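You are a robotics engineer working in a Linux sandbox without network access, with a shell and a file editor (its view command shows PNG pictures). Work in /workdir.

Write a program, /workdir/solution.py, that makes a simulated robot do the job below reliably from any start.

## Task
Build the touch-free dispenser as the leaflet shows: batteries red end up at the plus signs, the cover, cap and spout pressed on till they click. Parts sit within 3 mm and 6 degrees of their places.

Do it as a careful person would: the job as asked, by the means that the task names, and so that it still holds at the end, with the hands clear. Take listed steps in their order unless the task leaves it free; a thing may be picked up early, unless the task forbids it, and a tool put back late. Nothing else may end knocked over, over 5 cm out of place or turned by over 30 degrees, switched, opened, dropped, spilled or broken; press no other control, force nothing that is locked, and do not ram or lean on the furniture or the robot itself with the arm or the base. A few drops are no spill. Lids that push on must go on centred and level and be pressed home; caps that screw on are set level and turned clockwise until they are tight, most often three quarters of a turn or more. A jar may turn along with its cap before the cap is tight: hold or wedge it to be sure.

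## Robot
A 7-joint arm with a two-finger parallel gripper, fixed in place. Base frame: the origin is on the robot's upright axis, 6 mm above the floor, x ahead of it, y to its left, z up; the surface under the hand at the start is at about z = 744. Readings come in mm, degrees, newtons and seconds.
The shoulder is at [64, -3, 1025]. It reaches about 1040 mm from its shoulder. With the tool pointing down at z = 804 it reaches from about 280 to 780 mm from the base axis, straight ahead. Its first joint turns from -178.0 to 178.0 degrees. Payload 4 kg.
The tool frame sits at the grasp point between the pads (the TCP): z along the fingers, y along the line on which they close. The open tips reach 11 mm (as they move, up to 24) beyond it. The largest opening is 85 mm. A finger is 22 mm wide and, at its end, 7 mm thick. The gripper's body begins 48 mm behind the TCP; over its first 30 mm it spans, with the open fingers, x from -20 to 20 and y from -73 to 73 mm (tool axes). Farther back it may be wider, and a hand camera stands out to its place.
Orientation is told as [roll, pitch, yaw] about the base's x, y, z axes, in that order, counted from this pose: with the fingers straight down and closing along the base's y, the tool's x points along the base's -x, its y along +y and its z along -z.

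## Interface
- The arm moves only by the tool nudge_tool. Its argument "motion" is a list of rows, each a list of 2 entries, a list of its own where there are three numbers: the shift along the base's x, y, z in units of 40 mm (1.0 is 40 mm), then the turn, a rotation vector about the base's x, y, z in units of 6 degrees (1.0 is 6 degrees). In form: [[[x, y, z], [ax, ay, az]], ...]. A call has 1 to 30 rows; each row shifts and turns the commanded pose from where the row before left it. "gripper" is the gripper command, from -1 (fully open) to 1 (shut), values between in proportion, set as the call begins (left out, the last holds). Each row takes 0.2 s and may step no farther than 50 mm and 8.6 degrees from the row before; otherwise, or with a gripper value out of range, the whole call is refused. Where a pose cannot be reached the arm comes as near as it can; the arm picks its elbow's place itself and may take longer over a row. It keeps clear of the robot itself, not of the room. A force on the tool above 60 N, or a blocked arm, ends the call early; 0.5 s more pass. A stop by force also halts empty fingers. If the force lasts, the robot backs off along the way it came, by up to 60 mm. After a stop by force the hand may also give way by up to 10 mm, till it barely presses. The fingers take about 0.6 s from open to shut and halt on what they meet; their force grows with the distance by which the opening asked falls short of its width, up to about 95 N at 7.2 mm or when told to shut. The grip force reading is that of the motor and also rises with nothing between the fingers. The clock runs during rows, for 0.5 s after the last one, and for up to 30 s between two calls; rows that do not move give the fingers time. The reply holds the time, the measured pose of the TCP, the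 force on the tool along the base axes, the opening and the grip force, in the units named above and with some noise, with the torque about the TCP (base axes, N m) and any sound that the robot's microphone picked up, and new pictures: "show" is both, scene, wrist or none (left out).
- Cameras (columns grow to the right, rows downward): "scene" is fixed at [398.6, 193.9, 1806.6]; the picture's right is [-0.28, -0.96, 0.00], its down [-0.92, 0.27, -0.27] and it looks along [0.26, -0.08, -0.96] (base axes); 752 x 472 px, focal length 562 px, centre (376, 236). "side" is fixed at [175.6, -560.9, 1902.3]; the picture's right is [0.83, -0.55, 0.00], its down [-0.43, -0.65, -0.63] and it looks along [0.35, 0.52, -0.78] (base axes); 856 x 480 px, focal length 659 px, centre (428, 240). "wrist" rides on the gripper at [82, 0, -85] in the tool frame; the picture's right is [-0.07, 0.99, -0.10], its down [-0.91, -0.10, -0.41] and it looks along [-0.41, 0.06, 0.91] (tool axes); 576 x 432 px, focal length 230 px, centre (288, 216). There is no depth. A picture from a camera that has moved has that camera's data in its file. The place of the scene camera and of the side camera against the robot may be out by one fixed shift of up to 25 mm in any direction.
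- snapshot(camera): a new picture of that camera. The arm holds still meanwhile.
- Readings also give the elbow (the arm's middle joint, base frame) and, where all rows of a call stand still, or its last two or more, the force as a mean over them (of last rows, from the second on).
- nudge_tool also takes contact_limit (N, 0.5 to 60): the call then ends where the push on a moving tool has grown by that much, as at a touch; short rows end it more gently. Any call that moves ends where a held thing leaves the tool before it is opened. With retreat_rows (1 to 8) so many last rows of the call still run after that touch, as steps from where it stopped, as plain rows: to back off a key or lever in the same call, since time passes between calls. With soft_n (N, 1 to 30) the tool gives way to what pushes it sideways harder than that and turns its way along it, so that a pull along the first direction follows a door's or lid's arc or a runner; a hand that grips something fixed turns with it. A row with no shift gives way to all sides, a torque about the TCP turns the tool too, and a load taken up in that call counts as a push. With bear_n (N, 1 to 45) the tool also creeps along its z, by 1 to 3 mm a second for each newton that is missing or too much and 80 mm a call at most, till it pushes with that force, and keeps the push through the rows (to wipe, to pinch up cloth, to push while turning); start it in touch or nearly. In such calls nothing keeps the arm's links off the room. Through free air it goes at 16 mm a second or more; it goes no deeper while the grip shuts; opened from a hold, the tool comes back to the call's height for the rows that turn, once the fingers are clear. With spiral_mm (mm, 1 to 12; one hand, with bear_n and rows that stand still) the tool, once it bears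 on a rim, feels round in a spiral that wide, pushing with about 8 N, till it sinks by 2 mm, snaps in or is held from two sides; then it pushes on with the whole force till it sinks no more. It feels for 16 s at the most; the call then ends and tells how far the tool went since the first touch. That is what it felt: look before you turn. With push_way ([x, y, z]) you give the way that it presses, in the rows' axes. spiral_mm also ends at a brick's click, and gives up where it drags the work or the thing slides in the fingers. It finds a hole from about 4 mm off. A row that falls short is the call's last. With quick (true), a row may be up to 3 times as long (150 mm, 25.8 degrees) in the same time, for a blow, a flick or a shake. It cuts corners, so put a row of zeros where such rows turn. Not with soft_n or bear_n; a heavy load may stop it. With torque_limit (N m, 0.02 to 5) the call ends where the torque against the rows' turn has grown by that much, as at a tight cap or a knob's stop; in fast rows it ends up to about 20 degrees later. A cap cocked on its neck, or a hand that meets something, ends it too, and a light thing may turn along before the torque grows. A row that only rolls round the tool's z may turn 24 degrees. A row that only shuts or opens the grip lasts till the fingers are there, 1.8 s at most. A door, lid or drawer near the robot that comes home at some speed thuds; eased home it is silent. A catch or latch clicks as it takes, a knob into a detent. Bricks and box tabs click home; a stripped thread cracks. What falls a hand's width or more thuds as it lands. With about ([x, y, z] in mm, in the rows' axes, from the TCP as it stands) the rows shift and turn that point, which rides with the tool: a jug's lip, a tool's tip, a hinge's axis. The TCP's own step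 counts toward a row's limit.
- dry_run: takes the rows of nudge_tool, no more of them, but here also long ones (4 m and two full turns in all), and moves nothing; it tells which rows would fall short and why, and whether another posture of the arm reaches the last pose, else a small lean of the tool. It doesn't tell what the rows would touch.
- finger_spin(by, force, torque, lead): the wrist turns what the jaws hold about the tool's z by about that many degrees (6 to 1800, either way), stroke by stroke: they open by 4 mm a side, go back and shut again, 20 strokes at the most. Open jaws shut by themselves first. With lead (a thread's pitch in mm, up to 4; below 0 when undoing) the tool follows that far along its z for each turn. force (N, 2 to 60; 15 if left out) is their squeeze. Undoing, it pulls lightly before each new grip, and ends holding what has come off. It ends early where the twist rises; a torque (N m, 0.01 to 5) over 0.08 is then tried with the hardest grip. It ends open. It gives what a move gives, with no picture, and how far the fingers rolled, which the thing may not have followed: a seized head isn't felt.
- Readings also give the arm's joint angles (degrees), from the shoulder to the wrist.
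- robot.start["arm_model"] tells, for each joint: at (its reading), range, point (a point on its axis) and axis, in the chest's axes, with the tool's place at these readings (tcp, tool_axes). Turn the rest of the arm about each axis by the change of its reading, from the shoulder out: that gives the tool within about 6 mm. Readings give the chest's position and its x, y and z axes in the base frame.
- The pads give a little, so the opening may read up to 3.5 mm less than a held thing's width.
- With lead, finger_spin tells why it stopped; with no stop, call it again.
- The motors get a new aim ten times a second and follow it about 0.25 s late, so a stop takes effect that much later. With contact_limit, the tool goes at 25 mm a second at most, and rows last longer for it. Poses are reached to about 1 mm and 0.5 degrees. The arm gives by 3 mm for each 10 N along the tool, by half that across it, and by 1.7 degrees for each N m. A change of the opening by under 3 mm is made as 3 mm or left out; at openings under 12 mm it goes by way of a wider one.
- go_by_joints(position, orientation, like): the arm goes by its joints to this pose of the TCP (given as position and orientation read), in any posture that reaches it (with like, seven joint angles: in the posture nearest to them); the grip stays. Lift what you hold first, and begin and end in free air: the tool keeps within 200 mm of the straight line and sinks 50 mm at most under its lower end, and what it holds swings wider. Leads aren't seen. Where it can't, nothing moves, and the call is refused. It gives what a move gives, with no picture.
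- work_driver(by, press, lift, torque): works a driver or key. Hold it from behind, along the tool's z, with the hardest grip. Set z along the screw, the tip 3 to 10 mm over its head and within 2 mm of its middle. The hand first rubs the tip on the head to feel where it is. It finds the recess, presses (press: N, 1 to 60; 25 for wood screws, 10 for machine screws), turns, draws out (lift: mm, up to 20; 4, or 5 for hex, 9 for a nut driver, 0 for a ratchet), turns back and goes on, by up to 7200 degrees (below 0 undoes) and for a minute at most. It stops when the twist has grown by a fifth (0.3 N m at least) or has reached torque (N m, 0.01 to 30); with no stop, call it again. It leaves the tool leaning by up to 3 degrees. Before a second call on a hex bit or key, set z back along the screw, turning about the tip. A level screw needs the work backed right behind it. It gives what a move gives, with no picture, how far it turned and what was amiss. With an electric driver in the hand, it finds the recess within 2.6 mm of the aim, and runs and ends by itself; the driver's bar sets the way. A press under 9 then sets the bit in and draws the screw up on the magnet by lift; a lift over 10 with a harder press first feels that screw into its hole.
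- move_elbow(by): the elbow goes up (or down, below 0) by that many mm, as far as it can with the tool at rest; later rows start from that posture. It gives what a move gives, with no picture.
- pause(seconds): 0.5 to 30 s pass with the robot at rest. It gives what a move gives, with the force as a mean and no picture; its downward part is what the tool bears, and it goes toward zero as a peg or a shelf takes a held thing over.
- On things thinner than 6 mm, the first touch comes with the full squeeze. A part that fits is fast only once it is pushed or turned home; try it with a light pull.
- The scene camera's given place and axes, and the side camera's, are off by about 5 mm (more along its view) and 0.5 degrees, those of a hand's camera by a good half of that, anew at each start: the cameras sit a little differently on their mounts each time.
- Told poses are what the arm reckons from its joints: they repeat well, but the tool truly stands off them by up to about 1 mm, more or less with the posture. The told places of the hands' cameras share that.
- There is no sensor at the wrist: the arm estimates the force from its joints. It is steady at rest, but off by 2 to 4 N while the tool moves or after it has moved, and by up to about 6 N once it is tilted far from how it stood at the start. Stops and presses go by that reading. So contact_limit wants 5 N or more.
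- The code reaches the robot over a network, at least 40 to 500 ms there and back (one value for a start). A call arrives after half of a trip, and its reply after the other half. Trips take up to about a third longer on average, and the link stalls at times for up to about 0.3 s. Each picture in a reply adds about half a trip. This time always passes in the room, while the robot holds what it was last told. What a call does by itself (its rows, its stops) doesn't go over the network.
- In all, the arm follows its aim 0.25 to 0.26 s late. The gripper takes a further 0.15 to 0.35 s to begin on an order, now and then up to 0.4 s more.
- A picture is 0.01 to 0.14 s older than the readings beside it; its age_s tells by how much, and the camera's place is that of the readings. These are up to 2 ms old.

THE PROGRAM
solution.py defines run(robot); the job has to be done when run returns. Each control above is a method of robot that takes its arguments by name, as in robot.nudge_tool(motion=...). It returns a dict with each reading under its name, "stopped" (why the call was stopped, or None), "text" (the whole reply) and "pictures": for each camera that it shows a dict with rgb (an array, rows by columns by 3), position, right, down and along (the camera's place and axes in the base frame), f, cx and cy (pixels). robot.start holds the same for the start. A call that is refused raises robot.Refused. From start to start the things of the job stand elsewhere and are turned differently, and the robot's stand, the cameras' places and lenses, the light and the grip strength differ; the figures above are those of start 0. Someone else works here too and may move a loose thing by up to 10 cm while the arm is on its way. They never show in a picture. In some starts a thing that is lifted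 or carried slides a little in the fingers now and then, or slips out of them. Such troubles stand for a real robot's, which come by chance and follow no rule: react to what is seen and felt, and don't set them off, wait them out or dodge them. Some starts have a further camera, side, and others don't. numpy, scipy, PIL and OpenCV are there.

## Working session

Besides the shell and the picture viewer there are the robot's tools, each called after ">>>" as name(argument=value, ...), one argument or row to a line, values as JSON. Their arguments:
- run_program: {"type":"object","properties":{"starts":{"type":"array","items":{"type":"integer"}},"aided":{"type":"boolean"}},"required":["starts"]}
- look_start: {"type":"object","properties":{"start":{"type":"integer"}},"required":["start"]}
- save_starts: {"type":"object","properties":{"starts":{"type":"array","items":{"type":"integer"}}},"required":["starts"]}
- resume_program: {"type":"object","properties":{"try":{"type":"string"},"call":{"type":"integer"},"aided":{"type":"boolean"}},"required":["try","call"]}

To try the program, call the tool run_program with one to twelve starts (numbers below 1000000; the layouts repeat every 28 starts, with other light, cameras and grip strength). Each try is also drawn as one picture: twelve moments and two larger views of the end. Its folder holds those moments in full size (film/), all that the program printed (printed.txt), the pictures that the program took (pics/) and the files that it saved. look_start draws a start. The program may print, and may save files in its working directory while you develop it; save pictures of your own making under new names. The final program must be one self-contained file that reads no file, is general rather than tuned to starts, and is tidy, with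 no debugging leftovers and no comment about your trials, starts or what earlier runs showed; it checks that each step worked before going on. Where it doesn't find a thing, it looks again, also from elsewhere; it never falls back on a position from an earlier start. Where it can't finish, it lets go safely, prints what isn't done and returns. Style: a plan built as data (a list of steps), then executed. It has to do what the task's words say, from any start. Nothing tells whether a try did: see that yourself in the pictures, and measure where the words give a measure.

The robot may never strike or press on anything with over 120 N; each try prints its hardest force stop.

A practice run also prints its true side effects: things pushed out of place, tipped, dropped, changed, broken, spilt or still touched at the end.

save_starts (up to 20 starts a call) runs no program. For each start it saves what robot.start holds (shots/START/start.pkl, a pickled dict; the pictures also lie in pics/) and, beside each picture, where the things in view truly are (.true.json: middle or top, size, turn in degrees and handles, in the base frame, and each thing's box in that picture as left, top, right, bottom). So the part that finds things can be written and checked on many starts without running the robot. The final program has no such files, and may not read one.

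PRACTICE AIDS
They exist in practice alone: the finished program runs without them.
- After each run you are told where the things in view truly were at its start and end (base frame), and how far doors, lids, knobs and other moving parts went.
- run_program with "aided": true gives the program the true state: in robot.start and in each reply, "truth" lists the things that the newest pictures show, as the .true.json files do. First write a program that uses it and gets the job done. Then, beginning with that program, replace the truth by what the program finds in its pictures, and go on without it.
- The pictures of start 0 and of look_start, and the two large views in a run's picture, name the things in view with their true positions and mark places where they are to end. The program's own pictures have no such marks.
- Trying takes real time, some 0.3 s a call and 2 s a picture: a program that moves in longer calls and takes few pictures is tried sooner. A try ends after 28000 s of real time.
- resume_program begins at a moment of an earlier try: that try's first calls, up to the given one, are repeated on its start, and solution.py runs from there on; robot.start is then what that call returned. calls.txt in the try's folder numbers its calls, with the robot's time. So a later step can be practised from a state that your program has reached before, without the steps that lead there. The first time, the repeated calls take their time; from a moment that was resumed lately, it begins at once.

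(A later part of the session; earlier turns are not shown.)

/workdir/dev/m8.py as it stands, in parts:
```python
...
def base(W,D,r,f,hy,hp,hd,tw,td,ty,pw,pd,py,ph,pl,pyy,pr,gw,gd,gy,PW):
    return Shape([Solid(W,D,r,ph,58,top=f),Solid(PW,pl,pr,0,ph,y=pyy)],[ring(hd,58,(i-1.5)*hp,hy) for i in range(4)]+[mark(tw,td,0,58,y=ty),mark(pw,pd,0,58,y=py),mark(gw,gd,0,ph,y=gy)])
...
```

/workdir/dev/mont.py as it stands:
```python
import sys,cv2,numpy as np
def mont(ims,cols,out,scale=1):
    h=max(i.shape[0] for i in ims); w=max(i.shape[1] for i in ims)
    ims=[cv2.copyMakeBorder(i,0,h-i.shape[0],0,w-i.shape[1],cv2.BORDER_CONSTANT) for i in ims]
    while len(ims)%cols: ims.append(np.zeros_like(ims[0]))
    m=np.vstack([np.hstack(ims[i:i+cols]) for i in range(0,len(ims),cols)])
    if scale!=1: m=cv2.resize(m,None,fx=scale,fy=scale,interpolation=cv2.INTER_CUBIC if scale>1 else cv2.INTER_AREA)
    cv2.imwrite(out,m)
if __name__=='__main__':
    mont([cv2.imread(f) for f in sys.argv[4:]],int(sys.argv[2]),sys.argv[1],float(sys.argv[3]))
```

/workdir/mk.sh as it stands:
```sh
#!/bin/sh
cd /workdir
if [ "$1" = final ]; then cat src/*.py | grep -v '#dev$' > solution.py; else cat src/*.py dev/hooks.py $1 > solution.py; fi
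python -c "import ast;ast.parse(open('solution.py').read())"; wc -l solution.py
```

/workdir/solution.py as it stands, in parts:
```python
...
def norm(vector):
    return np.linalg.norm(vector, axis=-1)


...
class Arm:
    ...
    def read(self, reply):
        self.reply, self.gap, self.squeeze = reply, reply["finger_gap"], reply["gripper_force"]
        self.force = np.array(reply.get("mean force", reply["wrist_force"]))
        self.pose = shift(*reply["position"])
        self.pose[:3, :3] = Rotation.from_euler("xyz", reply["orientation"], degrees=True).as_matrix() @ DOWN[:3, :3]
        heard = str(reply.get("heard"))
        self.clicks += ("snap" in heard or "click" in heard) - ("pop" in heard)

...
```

View /workdir/runs/047_start183/film.png

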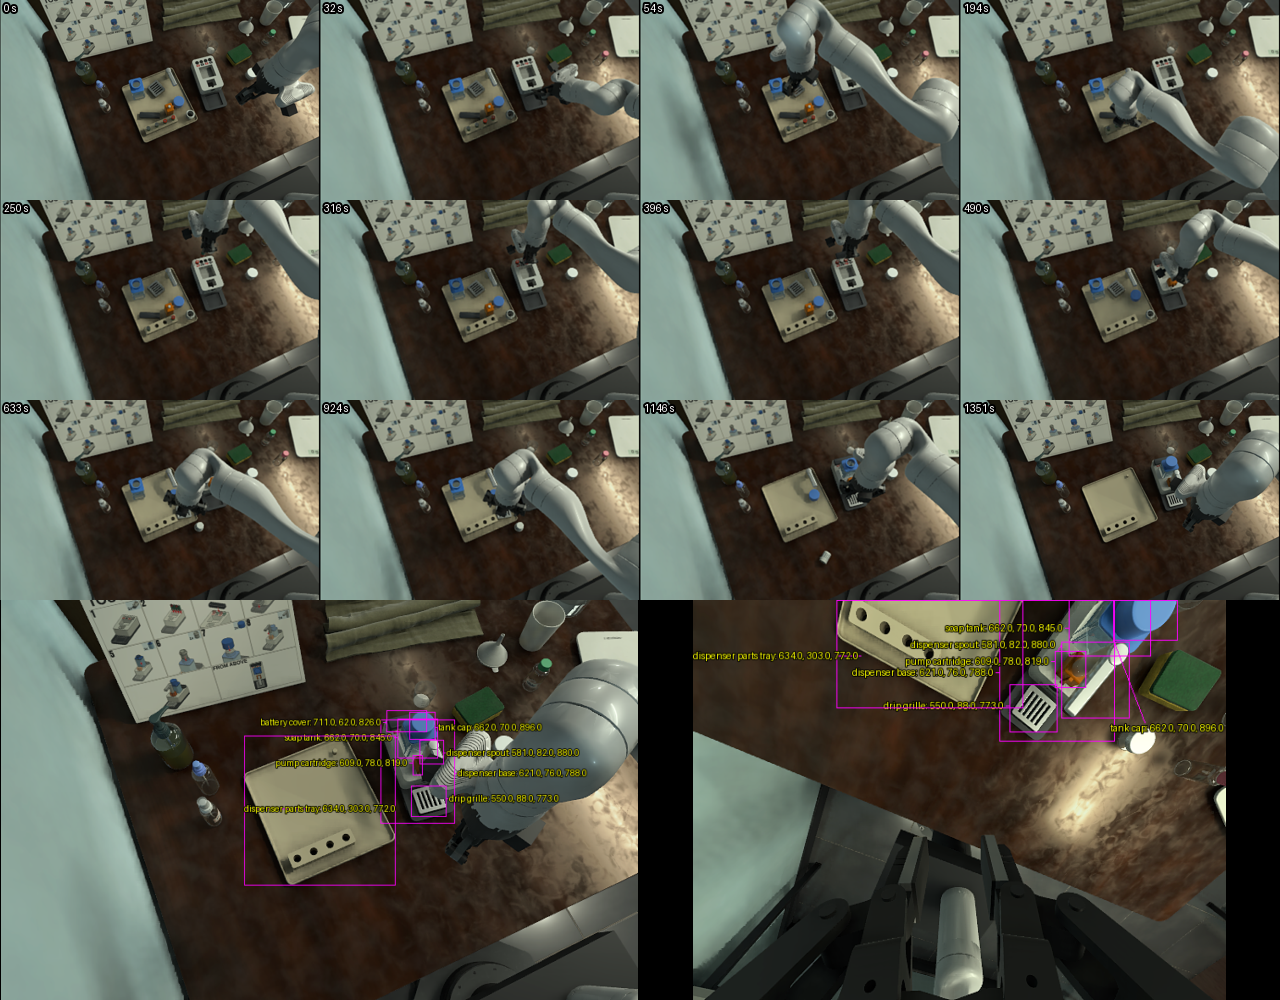

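```bash
cd /workdir && ./mk.sh final && grep -n -E "note\(|keep\(|#dev|open\(|truth|pickle|import os|start [0-9]|trial" solution.py; awk 'length>120' solution.py | wc -l; python - <<'EOF'
import ast,re,collections
s=open('/workdir/solution.py').read(); t=ast.parse(s)
names=collections.Counter(re.findall(r'[A-Za-z_][A-Za-z_0-9]*',s))
for n in ast.walk(t):
    if isinstance(n,(ast.FunctionDef,ast.ClassDef)) and names[n.name]<2: print('unused',n.name)
    if isinstance(n,ast.Name) and isinstance(n.ctx,ast.Store) and names[n.id]<2: print('unused var',n.id)
EOF
python -m pyflakes solution.py 2>/dev/null; cp solution.py v/final_048.py; rm -rf src_048; cp -r src src_048
```

```text
1849 solution.py
473:        def misses(trial):
477:                for view, camera, trace, body in zip(views, cameras, traces, bodies_at(trial * spread))]) - offsets
504:    change = fit_edges(lambda trial: [adjusted(body, trial, frame)] * len(views), spread, views, others, reaches)
515:    def bodies_at(trial):
516:        fitted, back = adjusted(body, trial[6:13]), inverse(nudged(np.eye(4), trial))
518:                for view, error in zip(views, trial[13:].reshape(-1, 3))]
0
unused run
```

>>> run_program(
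  starts=[193,194,195,196,197,198,199,200,201,202,203,204],
)

```text
start 193: the program ran to its end; ended at 887 s after 374 calls; force stops 0; side effects: none; picture: runs/048_start193/film.png
truly, at the start (base frame, mm): dispenser base middle [193.0, -547.0, 779.0], turned -178.0 degrees; battery middle [478.0, -480.0, 779.0], turned 54.0 degrees; battery middle [423.0, -500.0, 779.0], turned -86.0 degrees; battery middle [390.0, -500.0, 779.0], turned 112.0 degrees; battery middle [348.0, -477.0, 779.0], turned -62.0 degrees; drip grille middle [365.0, -639.0, 763.0], turned -20.0 degrees; pump cartridge middle [368.0, -558.0, 790.0], turned -90.0 degrees; soap tank middle [435.0, -665.0, 802.0], turned -100.0 degrees; tank strainer middle [322.0, -501.0, 774.0], turned 175.0 degrees; battery cover middle [427.0, -560.0, 762.0], turned -53.0 degrees; tank cap middle [297.0, -556.0, 768.0], turned 155.0 degrees; dispenser spout middle [301.0, -643.0, 787.0], turned 180.0 degrees; bottle cap middle [-176.0, -605.0, 832.0], turned 132.0 degrees; jar lid middle [-56.0, -597.0, 780.0], turned -106.0 degrees; travel jar middle [-56.0, -597.0, 767.0], turned -106.0 degrees; medium travel bottle middle [-176.0, -605.0, 794.0], turned 132.0 degrees
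truly, at the end (base frame, mm): dispenser base middle [193.0, -547.0, 779.0], turned -178.0 degrees; battery middle [170.0, -632.0, 793.0], turned -136.0 degrees; battery middle [204.0, -632.0, 793.0], turned -63.0 degrees; battery middle [221.0, -631.0, 793.0], turned -97.0 degrees; battery middle [186.0, -632.0, 793.0], turned 76.0 degrees; drip grille middle [192.0, -481.0, 765.0], turned -178.0 degrees; pump cartridge middle [193.0, -536.0, 807.0], turned -178.0 degrees; soap tank middle [195.0, -586.0, 831.0], turned 2.0 degrees; tank strainer middle [196.0, -586.0, 869.0], turned -34.0 degrees; battery cover middle [196.0, -631.0, 814.0], turned 1.0 degrees; tank cap middle [195.0, -586.0, 879.0], turned -158.0 degrees; dispenser spout middle [192.0, -510.0, 864.0], turned -178.0 degrees; dispenser parts tray middle [378.0, -581.0, 764.0], turned 180.0 degrees
truly, parts that move: white spray button slides from 0 (shut) to 5 (open) mm: -0 at the start, -0 to -0 on the way, -0 at the end; blue spray button slides from 0 (shut) to 5 (open) mm: -0 at the start, -0 to -0 on the way, -0 at the end
cover: the cover is not where it was
The dispenser is built.

start 194: the program ran to its end; ended at 992 s after 386 calls; force stops 0; side effects: none; picture: runs/048_start194/film.png
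truly, at the start (base frame, mm): dispenser base middle [571.0, 49.0, 770.0], turned 57.0 degrees; battery middle [564.0, 453.0, 770.0], turned -92.0 degrees; battery middle [566.0, 398.0, 770.0], turned -98.0 degrees; battery middle [541.0, 375.0, 770.0], turned 168.0 degrees; battery middle [576.0, 310.0, 770.0], turned -101.0 degrees; drip grille middle [699.0, 317.0, 754.0], turned 91.0 degrees; pump cartridge middle [605.0, 332.0, 781.0], turned 20.0 degrees; soap tank middle [710.0, 415.0, 793.0], turned 1.0 degrees; tank strainer middle [555.0, 264.0, 764.0], turned -67.0 degrees; battery cover middle [632.0, 381.0, 752.0], turned 166.0 degrees; tank cap middle [605.0, 276.0, 758.0], turned 103.0 degrees; dispenser spout middle [699.0, 262.0, 778.0], turned -96.0 degrees; dispenser parts tray middle [644.0, 346.0, 754.0], turned -96.0 degrees; jar lid middle [579.0, -124.0, 770.0], turned -11.0 degrees; travel jar middle [579.0, -124.0, 757.0], turned -11.0 degrees
truly, at the end (base frame, mm): dispenser base middle [571.0, 49.0, 770.0], turned 57.0 degrees; battery middle [514.0, 118.0, 783.0], turned -171.0 degrees; battery middle [496.0, 89.0, 783.0], turned -176.0 degrees; battery middle [485.0, 74.0, 783.0], turned -166.0 degrees; battery middle [505.0, 103.0, 783.0], turned -74.0 degrees; drip grille middle [628.0, 12.0, 755.0], turned -123.0 degrees; pump cartridge middle [581.0, 43.0, 798.0], turned 57.0 degrees; soap tank middle [540.0, 71.0, 823.0], turned -123.0 degrees; tank strainer middle [539.0, 71.0, 861.0], turned -88.0 degrees; battery cover middle [500.0, 96.0, 805.0], turned 57.0 degrees; tank cap middle [540.0, 71.0, 870.0], turned 84.0 degrees; dispenser spout middle [602.0, 29.0, 855.0], turned 56.0 degrees; dispenser parts tray middle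 [644.0, 346.0, 754.0], turned -95.0 degrees
truly, parts that move: white spray button slides from 0 (shut) to 5 (open) mm: -0 at the start, -0 to -0 on the way, -0 at the end; blue spray button slides from 0 (shut) to 5 (open) mm: -0 at the start, -0 to -0 on the way, -0 at the end
battery 3: the battery is not where it was
battery 4: the battery is not where it was
pump: something near the pump is not where it was
The dispenser is built.

start 195: the program ran to its end; ended at 902 s after 376 calls; force stops 0; side effects: none; picture: runs/048_start195/film.png
truly, at the start (base frame, mm): dispenser base middle [623.0, -96.0, 773.0], turned 106.0 degrees; battery middle [620.0, 221.0, 773.0], turned -129.0 degrees; battery middle [624.0, 186.0, 773.0], turned -145.0 degrees; battery middle [627.0, 151.0, 773.0], turned -164.0 degrees; battery middle [630.0, 117.0, 773.0], turned 53.0 degrees; drip grille middle [773.0, 126.0, 756.0], turned -76.0 degrees; pump cartridge middle [695.0, 128.0, 785.0], turned -1.0 degrees; soap tank middle [785.0, 218.0, 798.0], turned 42.0 degrees; tank strainer middle [624.0, 42.0, 768.0], turned 123.0 degrees; battery cover middle [697.0, 206.0, 755.0], turned -84.0 degrees; tank cap middle [685.0, 53.0, 761.0], turned 100.0 degrees; dispenser spout middle [788.0, 71.0, 782.0], turned -85.0 degrees; bottle cap middle [696.0, -415.0, 825.0], turned -108.0 degrees; jar lid middle [685.0, -285.0, 773.0], turned 28.0 degrees; travel jar middle [685.0, -285.0, 759.0], turned 28.0 degrees; medium travel bottle middle [696.0, -415.0, 786.0], turned -108.0 degrees
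truly, at the end (base frame, mm): dispenser base middle [622.0, -97.0, 773.0], turned 106.0 degrees; battery middle [528.0, -95.0, 788.0], turned 156.0 degrees; battery middle [538.0, -130.0, 788.0], turned 133.0 degrees; battery middle [544.0, -147.0, 788.0], turned -178.0 degrees; battery middle [534.0, -112.0, 788.0], turned 39.0 degrees; drip grille middle [691.0, -77.0, 758.0], turned 105.0 degrees; pump cartridge middle [635.0, -93.0, 804.0], turned 107.0 degrees; soap tank middle [584.0, -108.0, 829.0], turned -74.0 degrees; tank strainer middle [584.0, -107.0, 869.0], turned 139.0 degrees; battery cover middle [536.0, -121.0, 811.0], turned -75.0 degrees; tank cap middle [584.0, -108.0, 879.0], turned -50.0 degrees; dispenser spout middle [661.0, -85.0, 864.0], turned 106.0 degrees; dispenser parts tray middle [715.0, 147.0, 757.0], turned -85.0 degrees
truly, parts that move: white spray button slides from 0 (shut) to 5 (open) mm: -0 at the start, -0 to -0 on the way, -0 at the end; blue spray button slides from 0 (shut) to 5 (open) mm: -0 at the start, -0 to -0 on the way, -0 at the end
grille: the grille is not in the fingers
The dispenser is built.

start 196: the program ran to its end; ended at 637 s after 310 calls; force stops 0; side effects: none; picture: runs/048_start196/film.png
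truly, at the start (base frame, mm): dispenser base middle [639.0, -77.0, 775.0], turned -158.0 degrees; battery middle [637.0, 294.0, 775.0], turned 54.0 degrees; battery middle [627.0, 260.0, 775.0], turned 5.0 degrees; battery middle [618.0, 226.0, 775.0], turned 36.0 degrees; battery middle [609.0, 191.0, 775.0], turned 179.0 degrees; drip grille middle [762.0, 170.0, 758.0], turned 138.0 degrees; pump cartridge middle [653.0, 169.0, 787.0], turned -22.0 degrees; soap tank middle [787.0, 248.0, 800.0], turned -46.0 degrees; tank strainer middle [576.0, 154.0, 769.0], turned -114.0 degrees; battery cover middle [688.0, 224.0, 756.0], turned 156.0 degrees; tank cap middle [651.0, 112.0, 763.0], turned 38.0 degrees; dispenser spout middle [744.0, 92.0, 784.0], turned -105.0 degrees; dispenser parts tray middle [701.0, 190.0, 758.0], turned -105.0 degrees
truly, at the end (base frame, mm): dispenser base middle [638.0, -78.0, 775.0], turned -158.0 degrees; battery middle [682.0, -159.0, 790.0], turned 74.0 degrees; battery middle [647.0, -173.0, 790.0], turned 27.0 degrees; battery middle [664.0, -166.0, 790.0], turned 113.0 degrees; battery middle [699.0, -151.0, 790.0], turned -100.0 degrees; drip grille middle [610.0, -11.0, 760.0], turned 22.0 degrees; pump cartridge middle [634.0, -66.0, 806.0], turned -158.0 degrees; soap tank middle [654.0, -115.0, 832.0], turned -158.0 degrees; tank strainer middle [654.0, -115.0, 873.0], turned -33.0 degrees; battery cover middle [673.0, -162.0, 813.0], turned -157.0 degrees; tank cap middle [654.0, -115.0, 883.0], turned -45.0 degrees; dispenser spout middle [624.0, -40.0, 867.0], turned -158.0 degrees; dispenser parts tray middle [700.0, 190.0, 758.0], turned -105.0 degrees; jar lid middle [578.0, -241.0, 774.0], turned 5.0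 degrees
truly, parts that move: white spray button slides from 0 (shut) to 5 (open) mm: -0 at the start, -0 to -0 on the way, -0 at the end; blue spray button slides from 0 (shut) to 5 (open) mm: -0 at the start, -0 to -0 on the way, -0 at the end
The dispenser is built.

start 197: the program ran to its end; ended at 889 s after 354 calls; force stops 0; side effects: none; picture: runs/048_start197/film.png
truly, at the start (base frame, mm): dispenser base middle [627.0, -96.0, 782.0], turned -75.0 degrees; battery middle [629.0, 256.0, 782.0], turned -12.0 degrees; battery middle [596.0, 236.0, 782.0], turned -89.0 degrees; battery middle [613.0, 188.0, 782.0], turned 71.0 degrees; battery middle [605.0, 153.0, 782.0], turned 100.0 degrees; drip grille middle [747.0, 118.0, 765.0], turned -106.0 degrees; pump cartridge middle [664.0, 128.0, 794.0], turned -27.0 degrees; soap tank middle [797.0, 201.0, 807.0], turned -139.0 degrees; tank strainer middle [571.0, 100.0, 776.0], turned -178.0 degrees; battery cover middle [683.0, 203.0, 763.0], turned -96.0 degrees; tank cap middle [665.0, 70.0, 770.0], turned -111.0 degrees; dispenser spout middle [742.0, 59.0, 791.0], turned -103.0 degrees; dispenser parts tray middle [696.0, 155.0, 765.0], turned -103.0 degrees; white spray button middle [698.0, 329.0, 861.0], slid to -0.0 (shut 0.0, open 5.0); spray hood middle [698.0, 329.0, 857.0], turned 14.0 degrees; spray top middle [698.0, 329.0, 805.0], turned 14.0 degrees
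truly, at the end (base frame, mm): dispenser base middle [627.0, -96.0, 782.0], turned -75.0 degrees; battery middle [712.0, -63.0, 796.0], turned -87.0 degrees; battery middle [722.0, -99.0, 796.0], turned -151.0 degrees; battery middle [718.0, -81.0, 796.0], turned 55.0 degrees; battery middle [707.0, -46.0, 796.0], turned 68.0 degrees; drip grille middle [557.0, -115.0, 767.0], turned 105.0 degrees; pump cartridge middle [615.0, -100.0, 812.0], turned -75.0 degrees; soap tank middle [667.0, -85.0, 838.0], turned 105.0 degrees; tank strainer middle [668.0, -84.0, 879.0], turned 150.0 degrees; battery cover middle [715.0, -72.0, 819.0], turned 105.0 degrees; tank cap middle [667.0, -85.0, 889.0], turned 177.0 degrees; dispenser spout middle [589.0, -107.0, 873.0], turned -75.0 degrees; white spray button middle [698.0, 329.0, 861.0], slid to -0.0 (shut 0.0, open 5.0); dispenser parts tray middle [696.0, 155.0, 765.0], turned -103.0 degrees; spray top middle [698.0, 329.0, 805.0], turned 14.0 degrees
truly, parts that move: white spray button slides from 0 (shut) to 5 (open) mm: -0 at the start, -0 to -0 on the way, -0 at the end; blue spray button slides from 0 (shut) to 5 (open) mm: -0 at the start, -0 to -0 on the way, -0 at the end; pump swivel turns from 0 (shut) to 360 (open) degrees: 0 at the start, 0 to 0 on the way, 0 at the end
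The dispenser is built.

start 198: the program ran to its end; ended at 621 s after 300 calls; force stops 0; side effects: none; picture: runs/048_start198/film.png
truly, at the start (base frame, mm): dispenser base middle [656.0, 0.0, 776.0], turned 45.0 degrees; battery middle [566.0, 338.0, 776.0], turned 170.0 degrees; battery middle [553.0, 300.0, 776.0], turned 145.0 degrees; battery middle [584.0, 274.0, 776.0], turned -7.0 degrees; battery middle [567.0, 241.0, 776.0], turned -117.0 degrees; drip grille middle [743.0, 290.0, 760.0], turned -161.0 degrees; pump cartridge middle [645.0, 247.0, 787.0], turned 177.0 degrees; soap tank middle [707.0, 360.0, 800.0], turned -48.0 degrees; tank strainer middle [588.0, 192.0, 771.0], turned 132.0 degrees; battery cover middle [637.0, 301.0, 758.0], turned -11.0 degrees; tank cap middle [665.0, 198.0, 764.0], turned -163.0 degrees; dispenser spout middle [749.0, 226.0, 785.0], turned -75.0 degrees
truly, at the end (base frame, mm): dispenser base middle [656.0, 0.0, 776.0], turned 45.0 degrees; battery middle [589.0, 55.0, 790.0], turned -146.0 degrees; battery middle [615.0, 80.0, 790.0], turned -171.0 degrees; battery middle [602.0, 68.0, 790.0], turned 98.0 degrees; battery middle [576.0, 43.0, 790.0], turned -147.0 degrees; drip grille middle [704.0, -49.0, 762.0], turned 45.0 degrees; pump cartridge middle [664.0, -8.0, 805.0], turned 45.0 degrees; soap tank middle [629.0, 28.0, 829.0], turned -135.0 degrees; tank strainer middle [629.0, 28.0, 868.0], turned 99.0 degrees; battery cover middle [595.0, 61.0, 812.0], turned 45.0 degrees; tank cap middle [629.0, 28.0, 878.0], turned 31.0 degrees; dispenser spout middle [682.0, -27.0, 862.0], turned 44.0 degrees; dispenser parts tray middle [667.0, 285.0, 760.0], turned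 -75.0 degrees
truly, parts that move: white spray button slides from 0 (shut) to 5 (open) mm: -0 at the start, -0 to -0 on the way, -0 at the end; blue spray button slides from 0 (shut) to 5 (open) mm: -0 at the start, -0 to -0 on the way, -0 at the end
The dispenser is built.

start 199: the program ran to its end; ended at 722 s after 344 calls; force stops 0; side effects: none; picture: runs/048_start199/film.png
truly, at the start (base frame, mm): dispenser base middle [156.0, -599.0, 784.0], turned -130.0 degrees; battery middle [467.0, -416.0, 784.0], turned 116.0 degrees; battery middle [429.0, -455.0, 784.0], turned -32.0 degrees; battery middle [405.0, -477.0, 784.0], turned -89.0 degrees; battery middle [381.0, -498.0, 784.0], turned -157.0 degrees; drip grille middle [465.0, -593.0, 768.0], turned -145.0 degrees; pump cartridge middle [420.0, -555.0, 795.0], turned -119.0 degrees; soap tank middle [542.0, -553.0, 807.0], turned 22.0 degrees; tank strainer middle [333.0, -522.0, 779.0], turned 24.0 degrees; battery cover middle [473.0, -488.0, 767.0], turned 35.0 degrees; tank cap middle [376.0, -591.0, 773.0], turned 161.0 degrees; dispenser spout middle [434.0, -642.0, 792.0], turned -139.0 degrees; white spray button middle [595.0, -444.0, 865.0], slid to -0.0 (shut 0.0, open 5.0); spray hood middle [595.0, -444.0, 862.0], turned -16.0 degrees; spray top middle [595.0, -444.0, 809.0], turned -16.0 degrees
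truly, at the end (base frame, mm): dispenser base middle [156.0, -600.0, 784.0], turned -130.0 degrees; battery middle [203.0, -673.0, 797.0], turned -14.0 degrees; battery middle [226.0, -647.0, 797.0], turned -160.0 degrees; battery middle [237.0, -634.0, 797.0], turned -100.0 degrees; battery middle [214.0, -660.0, 797.0], turned -137.0 degrees; drip grille middle [106.0, -557.0, 770.0], turned 50.0 degrees; pump cartridge middle [147.0, -592.0, 812.0], turned -130.0 degrees; soap tank middle [185.0, -624.0, 836.0], turned 50.0 degrees; tank strainer middle [184.0, -624.0, 873.0], turned 6.0 degrees; battery cover middle [220.0, -653.0, 819.0], turned -129.0 degrees; tank cap middle [185.0, -624.0, 883.0], turned 32.0 degrees; dispenser spout middle [127.0, -576.0, 868.0], turned -130.0 degrees; dispenser parts tray middle [450.0, -545.0, 769.0], turned -139.0 degrees; white spray button middle [595.0, -444.0, 865.0], slid to -0.0 (shut 0.0, open 5.0); spray hood middle [595.0, -444.0, 862.0], turned -16.0 degrees
truly, parts that move: white spray button slides from 0 (shut) to 5 (open) mm: -0 at the start, -0 to -0 on the way, -0 at the end; blue spray button slides from 0 (shut) to 5 (open) mm: -0 at the start, -0 to -0 on the way, -0 at the end
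The dispenser is built.

start 200: the program ran to its end; ended at 816 s after 357 calls; force stops 0; side effects: none; picture: runs/048_start200/film.png
truly, at the start (base frame, mm): dispenser base middle [625.0, -252.0, 776.0], turned -78.0 degrees; battery middle [657.0, 44.0, 776.0], turned -16.0 degrees; battery middle [659.0, 11.0, 776.0], turned 90.0 degrees; battery middle [661.0, -22.0, 776.0], turned -155.0 degrees; battery middle [664.0, -55.0, 776.0], turned -129.0 degrees; drip grille middle [815.0, -37.0, 760.0], turned -61.0 degrees; pump cartridge middle [704.0, -45.0, 787.0], turned -111.0 degrees; soap tank middle [792.0, 35.0, 799.0], turned 124.0 degrees; tank strainer middle [651.0, -115.0, 771.0], turned -2.0 degrees; battery cover middle [732.0, 22.0, 759.0], turned -58.0 degrees; tank cap middle [715.0, -110.0, 764.0], turned 27.0 degrees; dispenser spout middle [812.0, -100.0, 784.0], turned -86.0 degrees; jar lid middle [600.0, -470.0, 777.0], turned 20.0 degrees; travel jar middle [600.0, -470.0, 764.0], turned 20.0 degrees
truly, at the end (base frame, mm): dispenser base middle [625.0, -252.0, 776.0], turned -78.0 degrees; battery middle [713.0, -260.0, 790.0], turned -93.0 degrees; battery middle [706.0, -226.0, 790.0], turned 13.0 degrees; battery middle [709.0, -243.0, 790.0], turned 126.0 degrees; battery middle [702.0, -209.0, 790.0], turned 139.0 degrees; drip grille middle [559.0, -265.0, 762.0], turned -78.0 degrees; pump cartridge middle [613.0, -254.0, 804.0], turned -78.0 degrees; soap tank middle [663.0, -244.0, 829.0], turned 102.0 degrees; tank strainer middle [663.0, -245.0, 867.0], turned -5.0 degrees; battery cover middle [708.0, -234.0, 811.0], turned -78.0 degrees; tank cap middle [663.0, -244.0, 876.0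], turned -157.0 degrees; dispenser spout middle [588.0, -259.0, 861.0], turned -78.0 degrees; white spray button middle [727.0, 155.0, 857.0], slid to -0.0 (shut 0.0, open 5.0); spray hood middle [727.0, 155.0, 853.0], turned 7.0 degrees; dispenser parts tray middle [744.0, -27.0, 760.0], turned -86.0 degrees
truly, parts that move: white spray button slides from 0 (shut) to 5 (open) mm: -0 at the start, -0 to -0 on the way, -0 at the end; blue spray button slides from 0 (shut) to 5 (open) mm: -0 at the start, -0 to -0 on the way, -0 at the end; soap pump slides from 0 (shut) to 11 (open) mm: -0 at the start, -0 to -0 on the way, -0 at the end
The dispenser is built.

start 201: the program ran to its end; ended at 735 s after 348 calls; force stops 0; side effects: none; picture: runs/048_start201/film.png
truly, at the start (base frame, mm): dispenser base middle [670.0, 39.0, 769.0], turned -17.0 degrees; battery middle [574.0, 384.0, 769.0], turned -24.0 degrees; battery middle [570.0, 351.0, 769.0], turned 125.0 degrees; battery middle [567.0, 318.0, 769.0], turned 92.0 degrees; battery middle [563.0, 286.0, 769.0], turned -105.0 degrees; drip grille middle [716.0, 285.0, 753.0], turned -108.0 degrees; pump cartridge middle [613.0, 282.0, 780.0], turned 168.0 degrees; soap tank middle [705.0, 357.0, 793.0], turned 179.0 degrees; tank strainer middle [541.0, 250.0, 764.0], turned 146.0 degrees; battery cover middle [610.0, 350.0, 752.0], turned 84.0 degrees; tank cap middle [605.0, 219.0, 758.0], turned -147.0 degrees; dispenser spout middle [701.0, 215.0, 778.0], turned -96.0 degrees; dispenser parts tray middle [648.0, 298.0, 754.0], turned -96.0 degrees
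truly, at the end (base frame, mm): dispenser base middle [671.0, 39.0, 769.0], turned -17.0 degrees; battery middle [687.0, 122.0, 783.0], turned -42.0 degrees; battery middle [720.0, 113.0, 783.0], turned 109.0 degrees; battery middle [703.0, 118.0, 783.0], turned 136.0 degrees; battery middle [670.0, 128.0, 783.0], turned -122.0 degrees; drip grille middle [652.0, -25.0, 755.0], turned 163.0 degrees; pump cartridge middle [667.0, 28.0, 798.0], turned -17.0 degrees; soap tank middle [682.0, 76.0, 822.0], turned 163.0 degrees; tank strainer middle [682.0, 77.0, 860.0], turned 130.0 degrees; battery cover middle [695.0, 120.0, 804.0], turned 163.0 degrees; tank cap middle [682.0, 76.0, 869.0], turned 1.0 degrees; dispenser spout middle [659.0, 4.0, 854.0], turned -17.0 degrees; dispenser parts tray middle [648.0, 298.0, 754.0], turned -96.0 degrees
truly, parts that move: white spray button slides from 0 (shut) to 5 (open) mm: -0 at the start, -0 to -0 on the way, -0 at the end; blue spray button slides from 0 (shut) to 5 (open) mm: -0 at the start, -0 to -0 on the way, -0 at the end
The dispenser is built.

start 202: the program ran to its end; ended at 923 s after 360 calls; force stops 0; side effects: none; picture: runs/048_start202/film.png
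truly, at the start (base frame, mm): dispenser base middle [657.0, 24.0, 772.0], turned 23.0 degrees; battery middle [558.0, 390.0, 773.0], turned -58.0 degrees; battery middle [562.0, 355.0, 773.0], turned -145.0 degrees; battery middle [566.0, 320.0, 773.0], turned 2.0 degrees; battery middle [571.0, 285.0, 773.0], turned 98.0 degrees; drip grille middle [712.0, 299.0, 755.0], turned -160.0 degrees; pump cartridge middle [612.0, 272.0, 784.0], turned 61.0 degrees; soap tank middle [700.0, 384.0, 798.0], turned -45.0 degrees; tank strainer middle [554.0, 230.0, 767.0], turned 7.0 degrees; battery cover middle [611.0, 376.0, 754.0], turned 87.0 degrees; tank cap middle [631.0, 221.0, 760.0], turned 10.0 degrees; dispenser spout middle [732.0, 244.0, 782.0], turned -83.0 degrees; jar lid middle [619.0, -161.0, 771.0], turned 47.0 degrees; dispenser parts tray middle [655.0, 318.0, 756.0], turned -83.0 degrees; travel jar middle [619.0, -161.0, 758.0], turned 47.0 degrees; dosing cup middle [779.0, -1.0, 767.0], turned -96.0 degrees
truly, at the end (base frame, mm): dispenser base middle [658.0, 24.0, 772.0], turned 22.0 degrees; battery middle [649.0, 118.0, 787.0], turned -28.0 degrees; battery middle [615.0, 105.0, 787.0], turned -119.0 degrees; battery middle [597.0, 97.0, 787.0], turned -14.0 degrees; battery middle [633.0, 112.0, 787.0], turned 179.0 degrees; drip grille middle [685.0, -43.0, 757.0], turned -158.0 degrees; pump cartridge middle [662.0, 13.0, 803.0], turned 22.0 degrees; soap tank middle [643.0, 63.0, 829.0], turned -158.0 degrees; tank strainer middle [643.0, 63.0, 870.0], turned -31.0 degrees; battery cover middle [624.0, 108.0, 810.0], turned -158.0 degrees; tank cap middle [643.0, 63.0, 880.0], turned -28.0 degrees; dispenser spout middle [674.0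, -13.0, 864.0], turned 24.0 degrees; dispenser parts tray middle [655.0, 319.0, 756.0], turned -83.0 degrees
truly, parts that move: white spray button slides from 0 (shut) to 5 (open) mm: -0 at the start, -0 to -0 on the way, -0 at the end; blue spray button slides from 0 (shut) to 5 (open) mm: -0 at the start, -0 to -0 on the way, -0 at the end; soap pump slides from 0 (shut) to 11 (open) mm: -0 at the start, -0 to -0 on the way, -0 at the end
cover: the cover is not in the fingers
The dispenser is built.

start 203: the program ran to its end; ended at 615 s after 303 calls; force stops 0; side effects: none; picture: runs/048_start203/film.png
truly, at the start (base frame, mm): dispenser base middle [627.0, 144.0, 772.0], turned -27.0 degrees; battery middle [478.0, 467.0, 773.0], turned -166.0 degrees; battery middle [487.0, 433.0, 773.0], turned -23.0 degrees; battery middle [496.0, 399.0, 773.0], turned -106.0 degrees; battery middle [482.0, 364.0, 773.0], turned 164.0 degrees; drip grille middle [667.0, 410.0, 755.0], turned -149.0 degrees; pump cartridge middle [572.0, 381.0, 784.0], turned 121.0 degrees; soap tank middle [639.0, 509.0, 798.0], turned 117.0 degrees; tank strainer middle [518.0, 329.0, 767.0], turned -95.0 degrees; battery cover middle [560.0, 443.0, 754.0], turned -23.0 degrees; tank cap middle [573.0, 310.0, 760.0], turned -167.0 degrees; dispenser spout middle [670.0, 347.0, 782.0], turned -75.0 degrees; jar lid middle [616.0, -33.0, 771.0], turned 2.0 degrees; travel jar middle [616.0, -33.0, 758.0], turned 2.0 degrees; bottle cap middle [648.0, -149.0, 824.0], turned -41.0 degrees; medium travel bottle middle [648.0, -149.0, 785.0], turned -41.0 degrees
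truly, at the end (base frame, mm): dispenser base middle [627.0, 144.0, 772.0], turned -27.0 degrees; battery middle [693.0, 212.0, 787.0], turned 167.0 degrees; battery middle [659.0, 230.0, 787.0], turned -50.0 degrees; battery middle [642.0, 238.0, 787.0], turned -133.0 degrees; battery middle [676.0, 221.0, 787.0], turned -177.0 degrees; drip grille middle [594.0, 80.0, 757.0], turned -26.0 degrees; pump cartridge middle [621.0, 133.0, 803.0], turned -27.0 degrees; soap tank middle [646.0, 181.0, 829.0], turned 153.0 degrees; tank strainer middle [646.0, 180.0, 869.0], turned -107.0 degrees; battery cover middle [667.0, 225.0, 810.0], turned -27.0 degrees; tank cap middle [646.0, 181.0, 880.0], turned 152.0 degrees; dispenser spout middle [609.0, 108.0, 864.0], turned -27.0 degrees; dispenser parts tray middle [584.0, 410.0, 756.0], turned -75.0 degrees
truly, parts that move: white spray button slides from 0 (shut) to 5 (open) mm: -0 at the start, -0 to -0 on the way, -0 at the end; blue spray button slides from 0 (shut) to 5 (open) mm: -0 at the start, -0 to -0 on the way, -0 at the end
The dispenser is built.

start 204: the program ran to its end; ended at 775 s after 353 calls; force stops 0; side effects: none; picture: runs/048_start204/film.png
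truly, at the start (base frame, mm): dispenser base middle [44.0, -546.0, 781.0], turned 162.0 degrees; battery middle [292.0, -534.0, 781.0], turned -15.0 degrees; battery middle [271.0, -570.0, 781.0], turned -91.0 degrees; battery middle [238.0, -585.0, 781.0], turned 154.0 degrees; battery middle [206.0, -599.0, 781.0], turned -166.0 degrees; drip grille middle [279.0, -755.0, 763.0], turned -33.0 degrees; pump cartridge middle [215.0, -646.0, 793.0], turned -90.0 degrees; soap tank middle [351.0, -696.0, 806.0], turned -44.0 degrees; tank strainer middle [146.0, -631.0, 775.0], turned -120.0 degrees; battery cover middle [288.0, -633.0, 762.0], turned 44.0 degrees; tank cap middle [167.0, -690.0, 768.0], turned 86.0 degrees; dispenser spout middle [213.0, -768.0, 790.0], turned -156.0 degrees; dispenser parts tray middle [263.0, -672.0, 764.0], turned -156.0 degrees
truly, at the end (base frame, mm): dispenser base middle [45.0, -546.0, 781.0], turned 161.0 degrees; battery middle [-13.0, -625.0, 796.0], turned -35.0 degrees; battery middle [24.0, -637.0, 796.0], turned -110.0 degrees; battery middle [6.0, -631.0, 796.0], turned -60.0 degrees; battery middle [42.0, -643.0, 796.0], turned -50.0 degrees; drip grille middle [68.0, -477.0, 765.0], turned 162.0 degrees; pump cartridge middle [49.0, -534.0, 812.0], turned 161.0 degrees; soap tank middle [32.0, -586.0, 838.0], turned 161.0 degrees; tank strainer middle [31.0, -587.0, 879.0], turned 42.0 degrees; battery cover middle [15.0, -633.0, 819.0], turned 162.0 degrees; tank cap middle [32.0, -586.0, 890.0], turned -97.0 degrees; dispenser spout middle [58.0, -508.0, 873.0], turned 161.0 degrees; dispenser parts tray middle [263.0, -672.0, 764.0], turned -156.0 degrees
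truly, parts that move: white spray button slides from 0 (shut) to 5 (open) mm: -0 at the start, -0 to -0 on the way, -0 at the end; blue spray button slides from 0 (shut) to 5 (open) mm: -0 at the start, -0 to -0 on the way, -0 at the end
The dispenser is built.
```

```bash
cd /workdir && cat > dev/judge48.py <<'EOF'
import numpy as np
# base(x,y,z,yaw); batteries; grille, pump, tank, strainer, cover, cap, spout
R={
193:[(193,-547,779,-178),[(170,-632,793),(204,-632,793),(221,-631,793),(186,-632,793)],(192,-481,765,-178),(193,-536,807,-178),(195,-586,831,2),(196,-586,869),(196,-631,814,1),(195,-586,879),(192,-510,864,-178)],
194:[(571,49,770,57),[(514,118,783),(496,89,783),(485,74,783),(505,103,783)],(628,12,755,-123),(581,43,798,57),(540,71,823,-123),(539,71,861),(500,96,805,57),(540,71,870),(602,29,855,56)],
195:[(622,-97,773,106),[(528,-95,788),(538,-130,788),(544,-147,788),(534,-112,788)],(691,-77,758,105),(635,-93,804,107),(584,-108,829,-74),(584,-107,869),(536,-121,811,-75),(584,-108,879),(661,-85,864,106)],
196:[(638,-78,775,-158),[(682,-159,790),(647,-173,790),(664,-166,790),(699,-151,790)],(610,-11,760,22),(634,-66,806,-158),(654,-115,832,-158),(654,-115,873),(673,-162,813,-157),(654,-115,883),(624,-40,867,-158)],
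197:[(627,-96,782,-75),[(712,-63,796),(722,-99,796),(718,-81,796),(707,-46,796)],(557,-115,767,105),(615,-100,812,-75),(667,-85,838,105),(668,-84,879),(715,-72,819,105),(667,-85,889),(589,-107,873,-75)],
198:[(656,0,776,45),[(589,55,790),(615,80,790),(602,68,790),(576,43,790)],(704,-49,762,45),(664,-8,805,45),(629,28,829,-135),(629,28,868),(595,61,812,45),(629,28,878),(682,-27,862,44)],
199:[(156,-600,784,-130),[(203,-673,797),(226,-647,797),(237,-634,797),(214,-660,797)],(106,-557,770,50),(147,-592,812,-130),(185,-624,836,50),(184,-624,873),(220,-653,819,-129),(185,-624,883),(127,-576,868,-130)],
200:[(625,-252,776,-78),[(713,-260,790),(706,-226,790),(709,-243,790),(702,-209,790)],(559,-265,762,-78),(613,-254,804,-78),(663,-244,829,102),(663,-245,867),(708,-234,811,-78),(663,-244,876),(588,-259,861,-78)],
201:[(671,39,769,-17),[(687,122,783),(720,113,783),(703,118,783),(670,128,783)],(652,-25,755,163),(667,28,798,-17),(682,76,822,163),(682,77,860),(695,120,804,163),(682,76,869),(659,4,854,-17)],
202:[(658,24,772,22),[(649,118,787),(615,105,787),(597,97,787),(633,112,787)],(685,-43,757,-158),(662,13,803,22),(643,63,829,-158),(643,63,870),(624,108,810,-158),(643,63,880),(674,-13,864,24)],
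203:[(627,144,772,-27),[(693,212,787),(659,230,787),(642,238,787),(676,221,787)],(594,80,757,-26),(621,133,803,-27),(646,181,829,153),(646,180,869),(667,225,810,-27),(646,181,880),(609,108,864,-27)],
204:[(45,-546,781,161),[(-13,-625,796),(24,-637,796),(6,-631,796),(42,-643,796)],(68,-477,765,162),(49,-534,812,161),(32,-586,838,161),(31,-587,879),(15,-633,819,162),(32,-586,890),(58,-508,873,161)]}
names=['b1','b2','b3','b4','grille','pump','tank','strainer','cover','cap','spout']
nom=np.array([(x,53.1,18+25.35) for x in (-27,-9,9,27)]+[(0,-103.9,15.35),(0,-46.9,58.5),(0,5.1,83.5),(0,5.1,122.7),(0,53.1,65.2),(0,5.1,133),(0,-73.3,117)])-(0,-34.8,29)
for s,r in R.items():
    b=r[0]; a=np.radians(b[3]); M=np.array([[np.cos(a),np.sin(a),0],[-np.sin(a),np.cos(a),0],[0,0,1]])
    P=np.array(sorted([tuple(M@(np.array(p)-b[:3])) for p in r[1]])+[M@(np.array(p[:3])-b[:3]) for p in r[2:]])
    k=(P*nom).sum()/(nom*nom).sum(); e=np.linalg.norm(P-k*nom,axis=1)
    y=[abs((p[3]-b[3]+m/2)%m-m/2) for p,m in zip([r[2],r[3],r[4],r[6],r[8]],[180,360,180,180,360])]
    print(s,'scale %.3f'%k,'worst %.1f mm (%s)'%(e.max(),names[e.argmax()]),'worst turn',max(y))
EOF
python dev/judge48.py; ls runs/048_start195 runs/048_start195/film; cmp solution.py v/final_048.py && echo same
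cat > dev/pol48.py <<'EOF'
import numpy as np,json,glob,cv2,io,contextlib
with contextlib.redirect_stdout(io.StringIO()):
    from judge48 import R
rows=[]
for s,r in R.items():
    b=r[0]; a=np.radians(b[3]); ex=np.array([np.cos(a),np.sin(a),0]); ey=np.array([-np.sin(a),np.cos(a),0])
    c=np.mean(r[1],0)+(0,0,22)
    u,v=np.meshgrid(np.arange(-48,48,.4),np.arange(22,-30,-.4)); P=c+u[...,None]*ex+v[...,None]*ey
    T=[]
    for f in sorted(glob.glob(f'/workdir/runs/048_start{s}/pics/*_wrist.json')):
        p=json.load(open(f)); d=P-p['position']; z=d@np.array(p['along'])
        x=(d@np.array(p['right']))/z*p['f']+p['cx']; y=(d@np.array(p['down']))/z*p['f']+p['cy']
        if z.min()<20 or x.min()<0 or y.min()<0 or x.max()>575 or y.max()>431: continue
        e=np.array(p['position'])-c
        if np.linalg.norm(e)>260 or e[2]/np.linalg.norm(e)<.7: continue
        im=cv2.remap(cv2.imread(f[:-4]+'png'),x.astype('f4'),y.astype('f4'),cv2.INTER_CUBIC)
        T.append((int(f.split('/')[-1].split('_')[0]),im))
    groups=[[T[0]]]
    for t in T[1:]: (groups[-1].append(t) if t[0]-groups[-1][-1][0]<1 else groups.append([t]))
    dark=[i for i,(n,im) in enumerate(T) if n>100 and (im[35:75,30:210].max(-1)<110).mean()>.8]
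    i=dark[0] if dark else len(T)-1
    pick=T[max(i-4,0):i+1]
    for n,im in pick: cv2.putText(im,f'{s}:{n}',(2,12),0,.45,(0,255,255),1)
    rows.append(np.hstack([im for n,im in pick]+[0*T[0][1]]*(5-len(pick))))
cv2.imwrite('/workdir/v/pol48.png',np.vstack(rows))
EOF
cd dev && python pol48.py
```

```text
193 scale 0.963 worst 1.8 mm (strainer) worst turn 1.0
194 scale 0.967 worst 2.1 mm (grille) worst turn 1.0
195 scale 1.021 worst 2.0 mm (spout) worst turn 1.0
196 scale 1.040 worst 1.6 mm (strainer) worst turn 1.0
197 scale 1.034 worst 1.7 mm (strainer) worst turn 0.0
198 scale 0.981 worst 1.3 mm (b4) worst turn 1.0
199 scale 0.950 worst 1.3 mm (grille) worst turn 1.0
200 scale 0.965 worst 1.4 mm (grille) worst turn 0.0
201 scale 0.966 worst 1.3 mm (strainer) worst turn 0.0
202 scale 1.039 worst 1.4 mm (b4) worst turn 2.0
203 scale 1.037 worst 1.5 mm (cover) worst turn 1.0
204 scale 1.053 worst 1.8 mm (grille) worst turn 1.0
runs/048_start195:
calls.txt
film
film.png
pics
printed.txt
solution.py

runs/048_start195/film:
00_0s.png
01_27s.png
02_94s.png
03_119s.png
04_150s.png
05_188s.png
06_275s.png
07_348s.png
08_433s.png
09_549s.png
10_799s.png
11_902s.png
same
```

View /workdir/v/pol48.png

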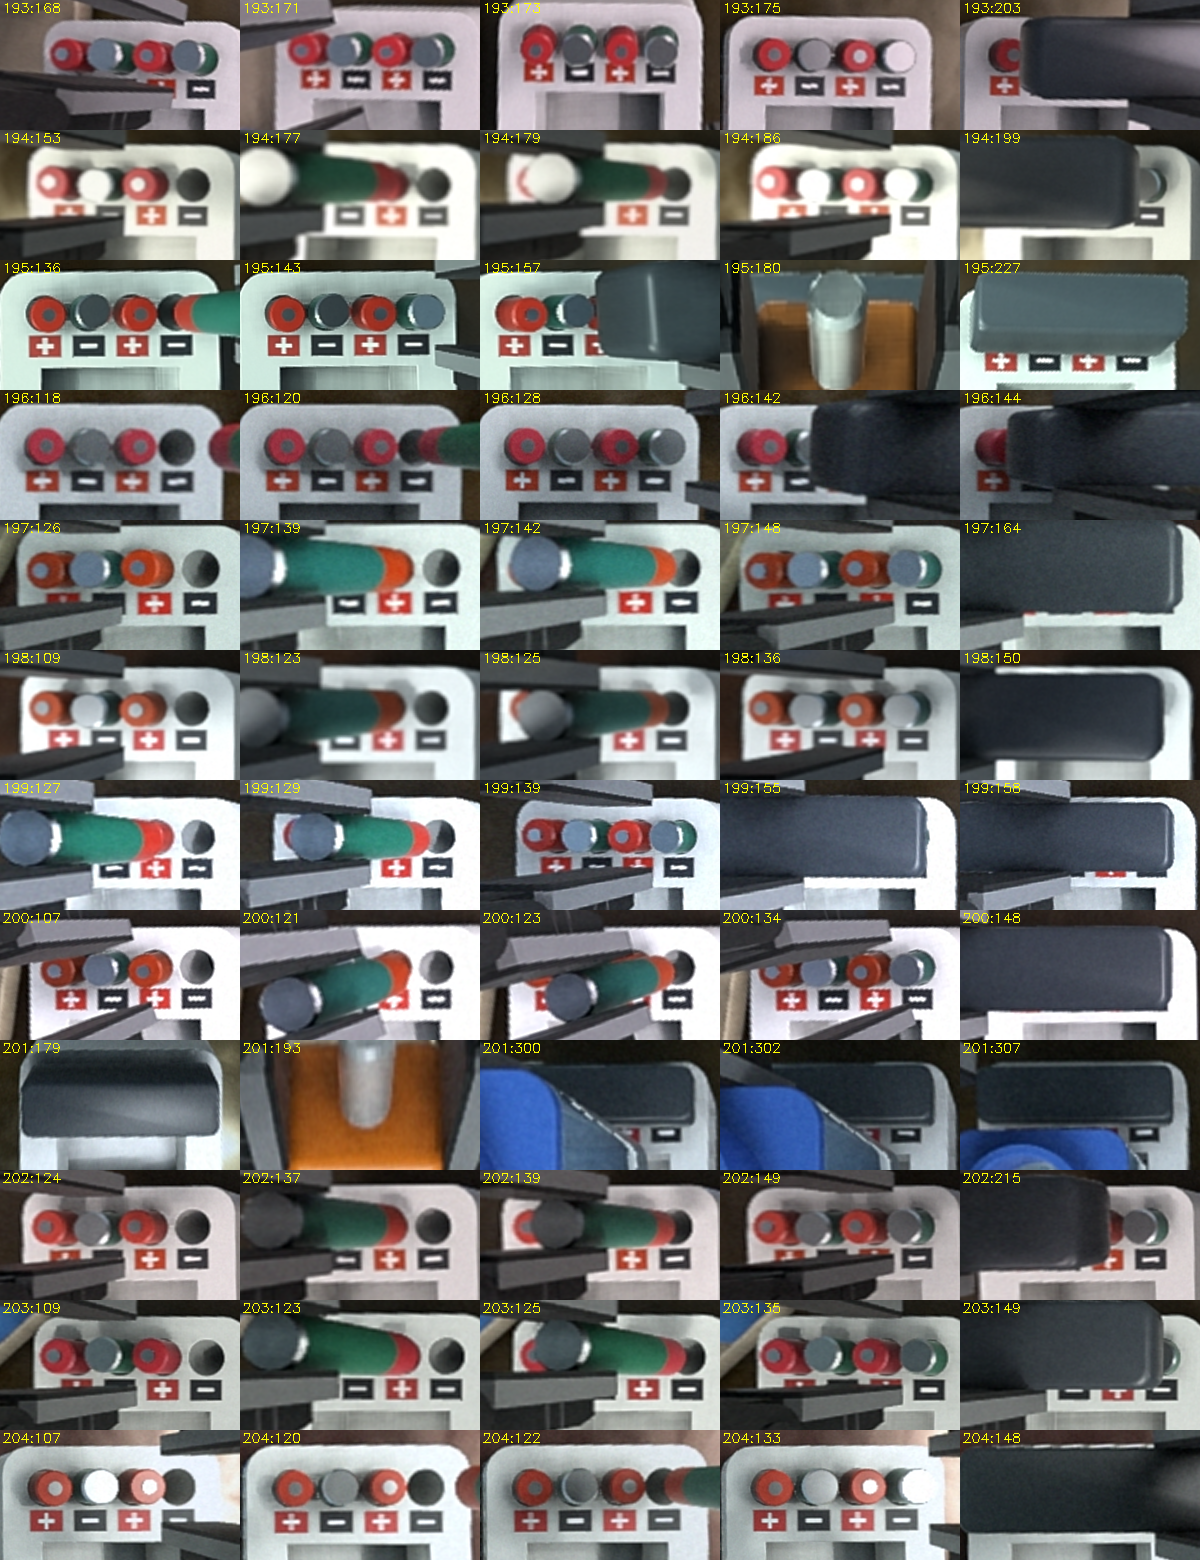

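```bash
cd /workdir && ls runs/048_start201/pics | grep wrist.png | awk -F_ '$1>120 && $1<180 {printf $1" "}'; echo; python dev/pm.py 048_start201 400 $(ls runs/048_start201/pics | grep wrist.png | awk -F_ '$1>120 && $1<180 {printf $1" "}') 2>&1 | tail -2 || true; cat dev/pm.py
```

```text
121 128 131 133 137 140 148 150 158 160 167 169 179 
import sys,cv2,numpy as np
sys.path.insert(0,'dev')
from mont import mont
run=sys.argv[1]; w=int(sys.argv[2]); ims=[]
for n in sys.argv[3:]:
    im=cv2.imread(f'runs/{run}/pics/{int(n):03d}_wrist.png'); im=cv2.resize((255*(im/255.)**.8).astype(np.uint8),(w,w*3//4),interpolation=cv2.INTER_AREA); cv2.putText(im,n,(3,16),0,.6,(0,255,255),2); ims.append(im)
mont(ims,1600//w,'v/kv.png')
```

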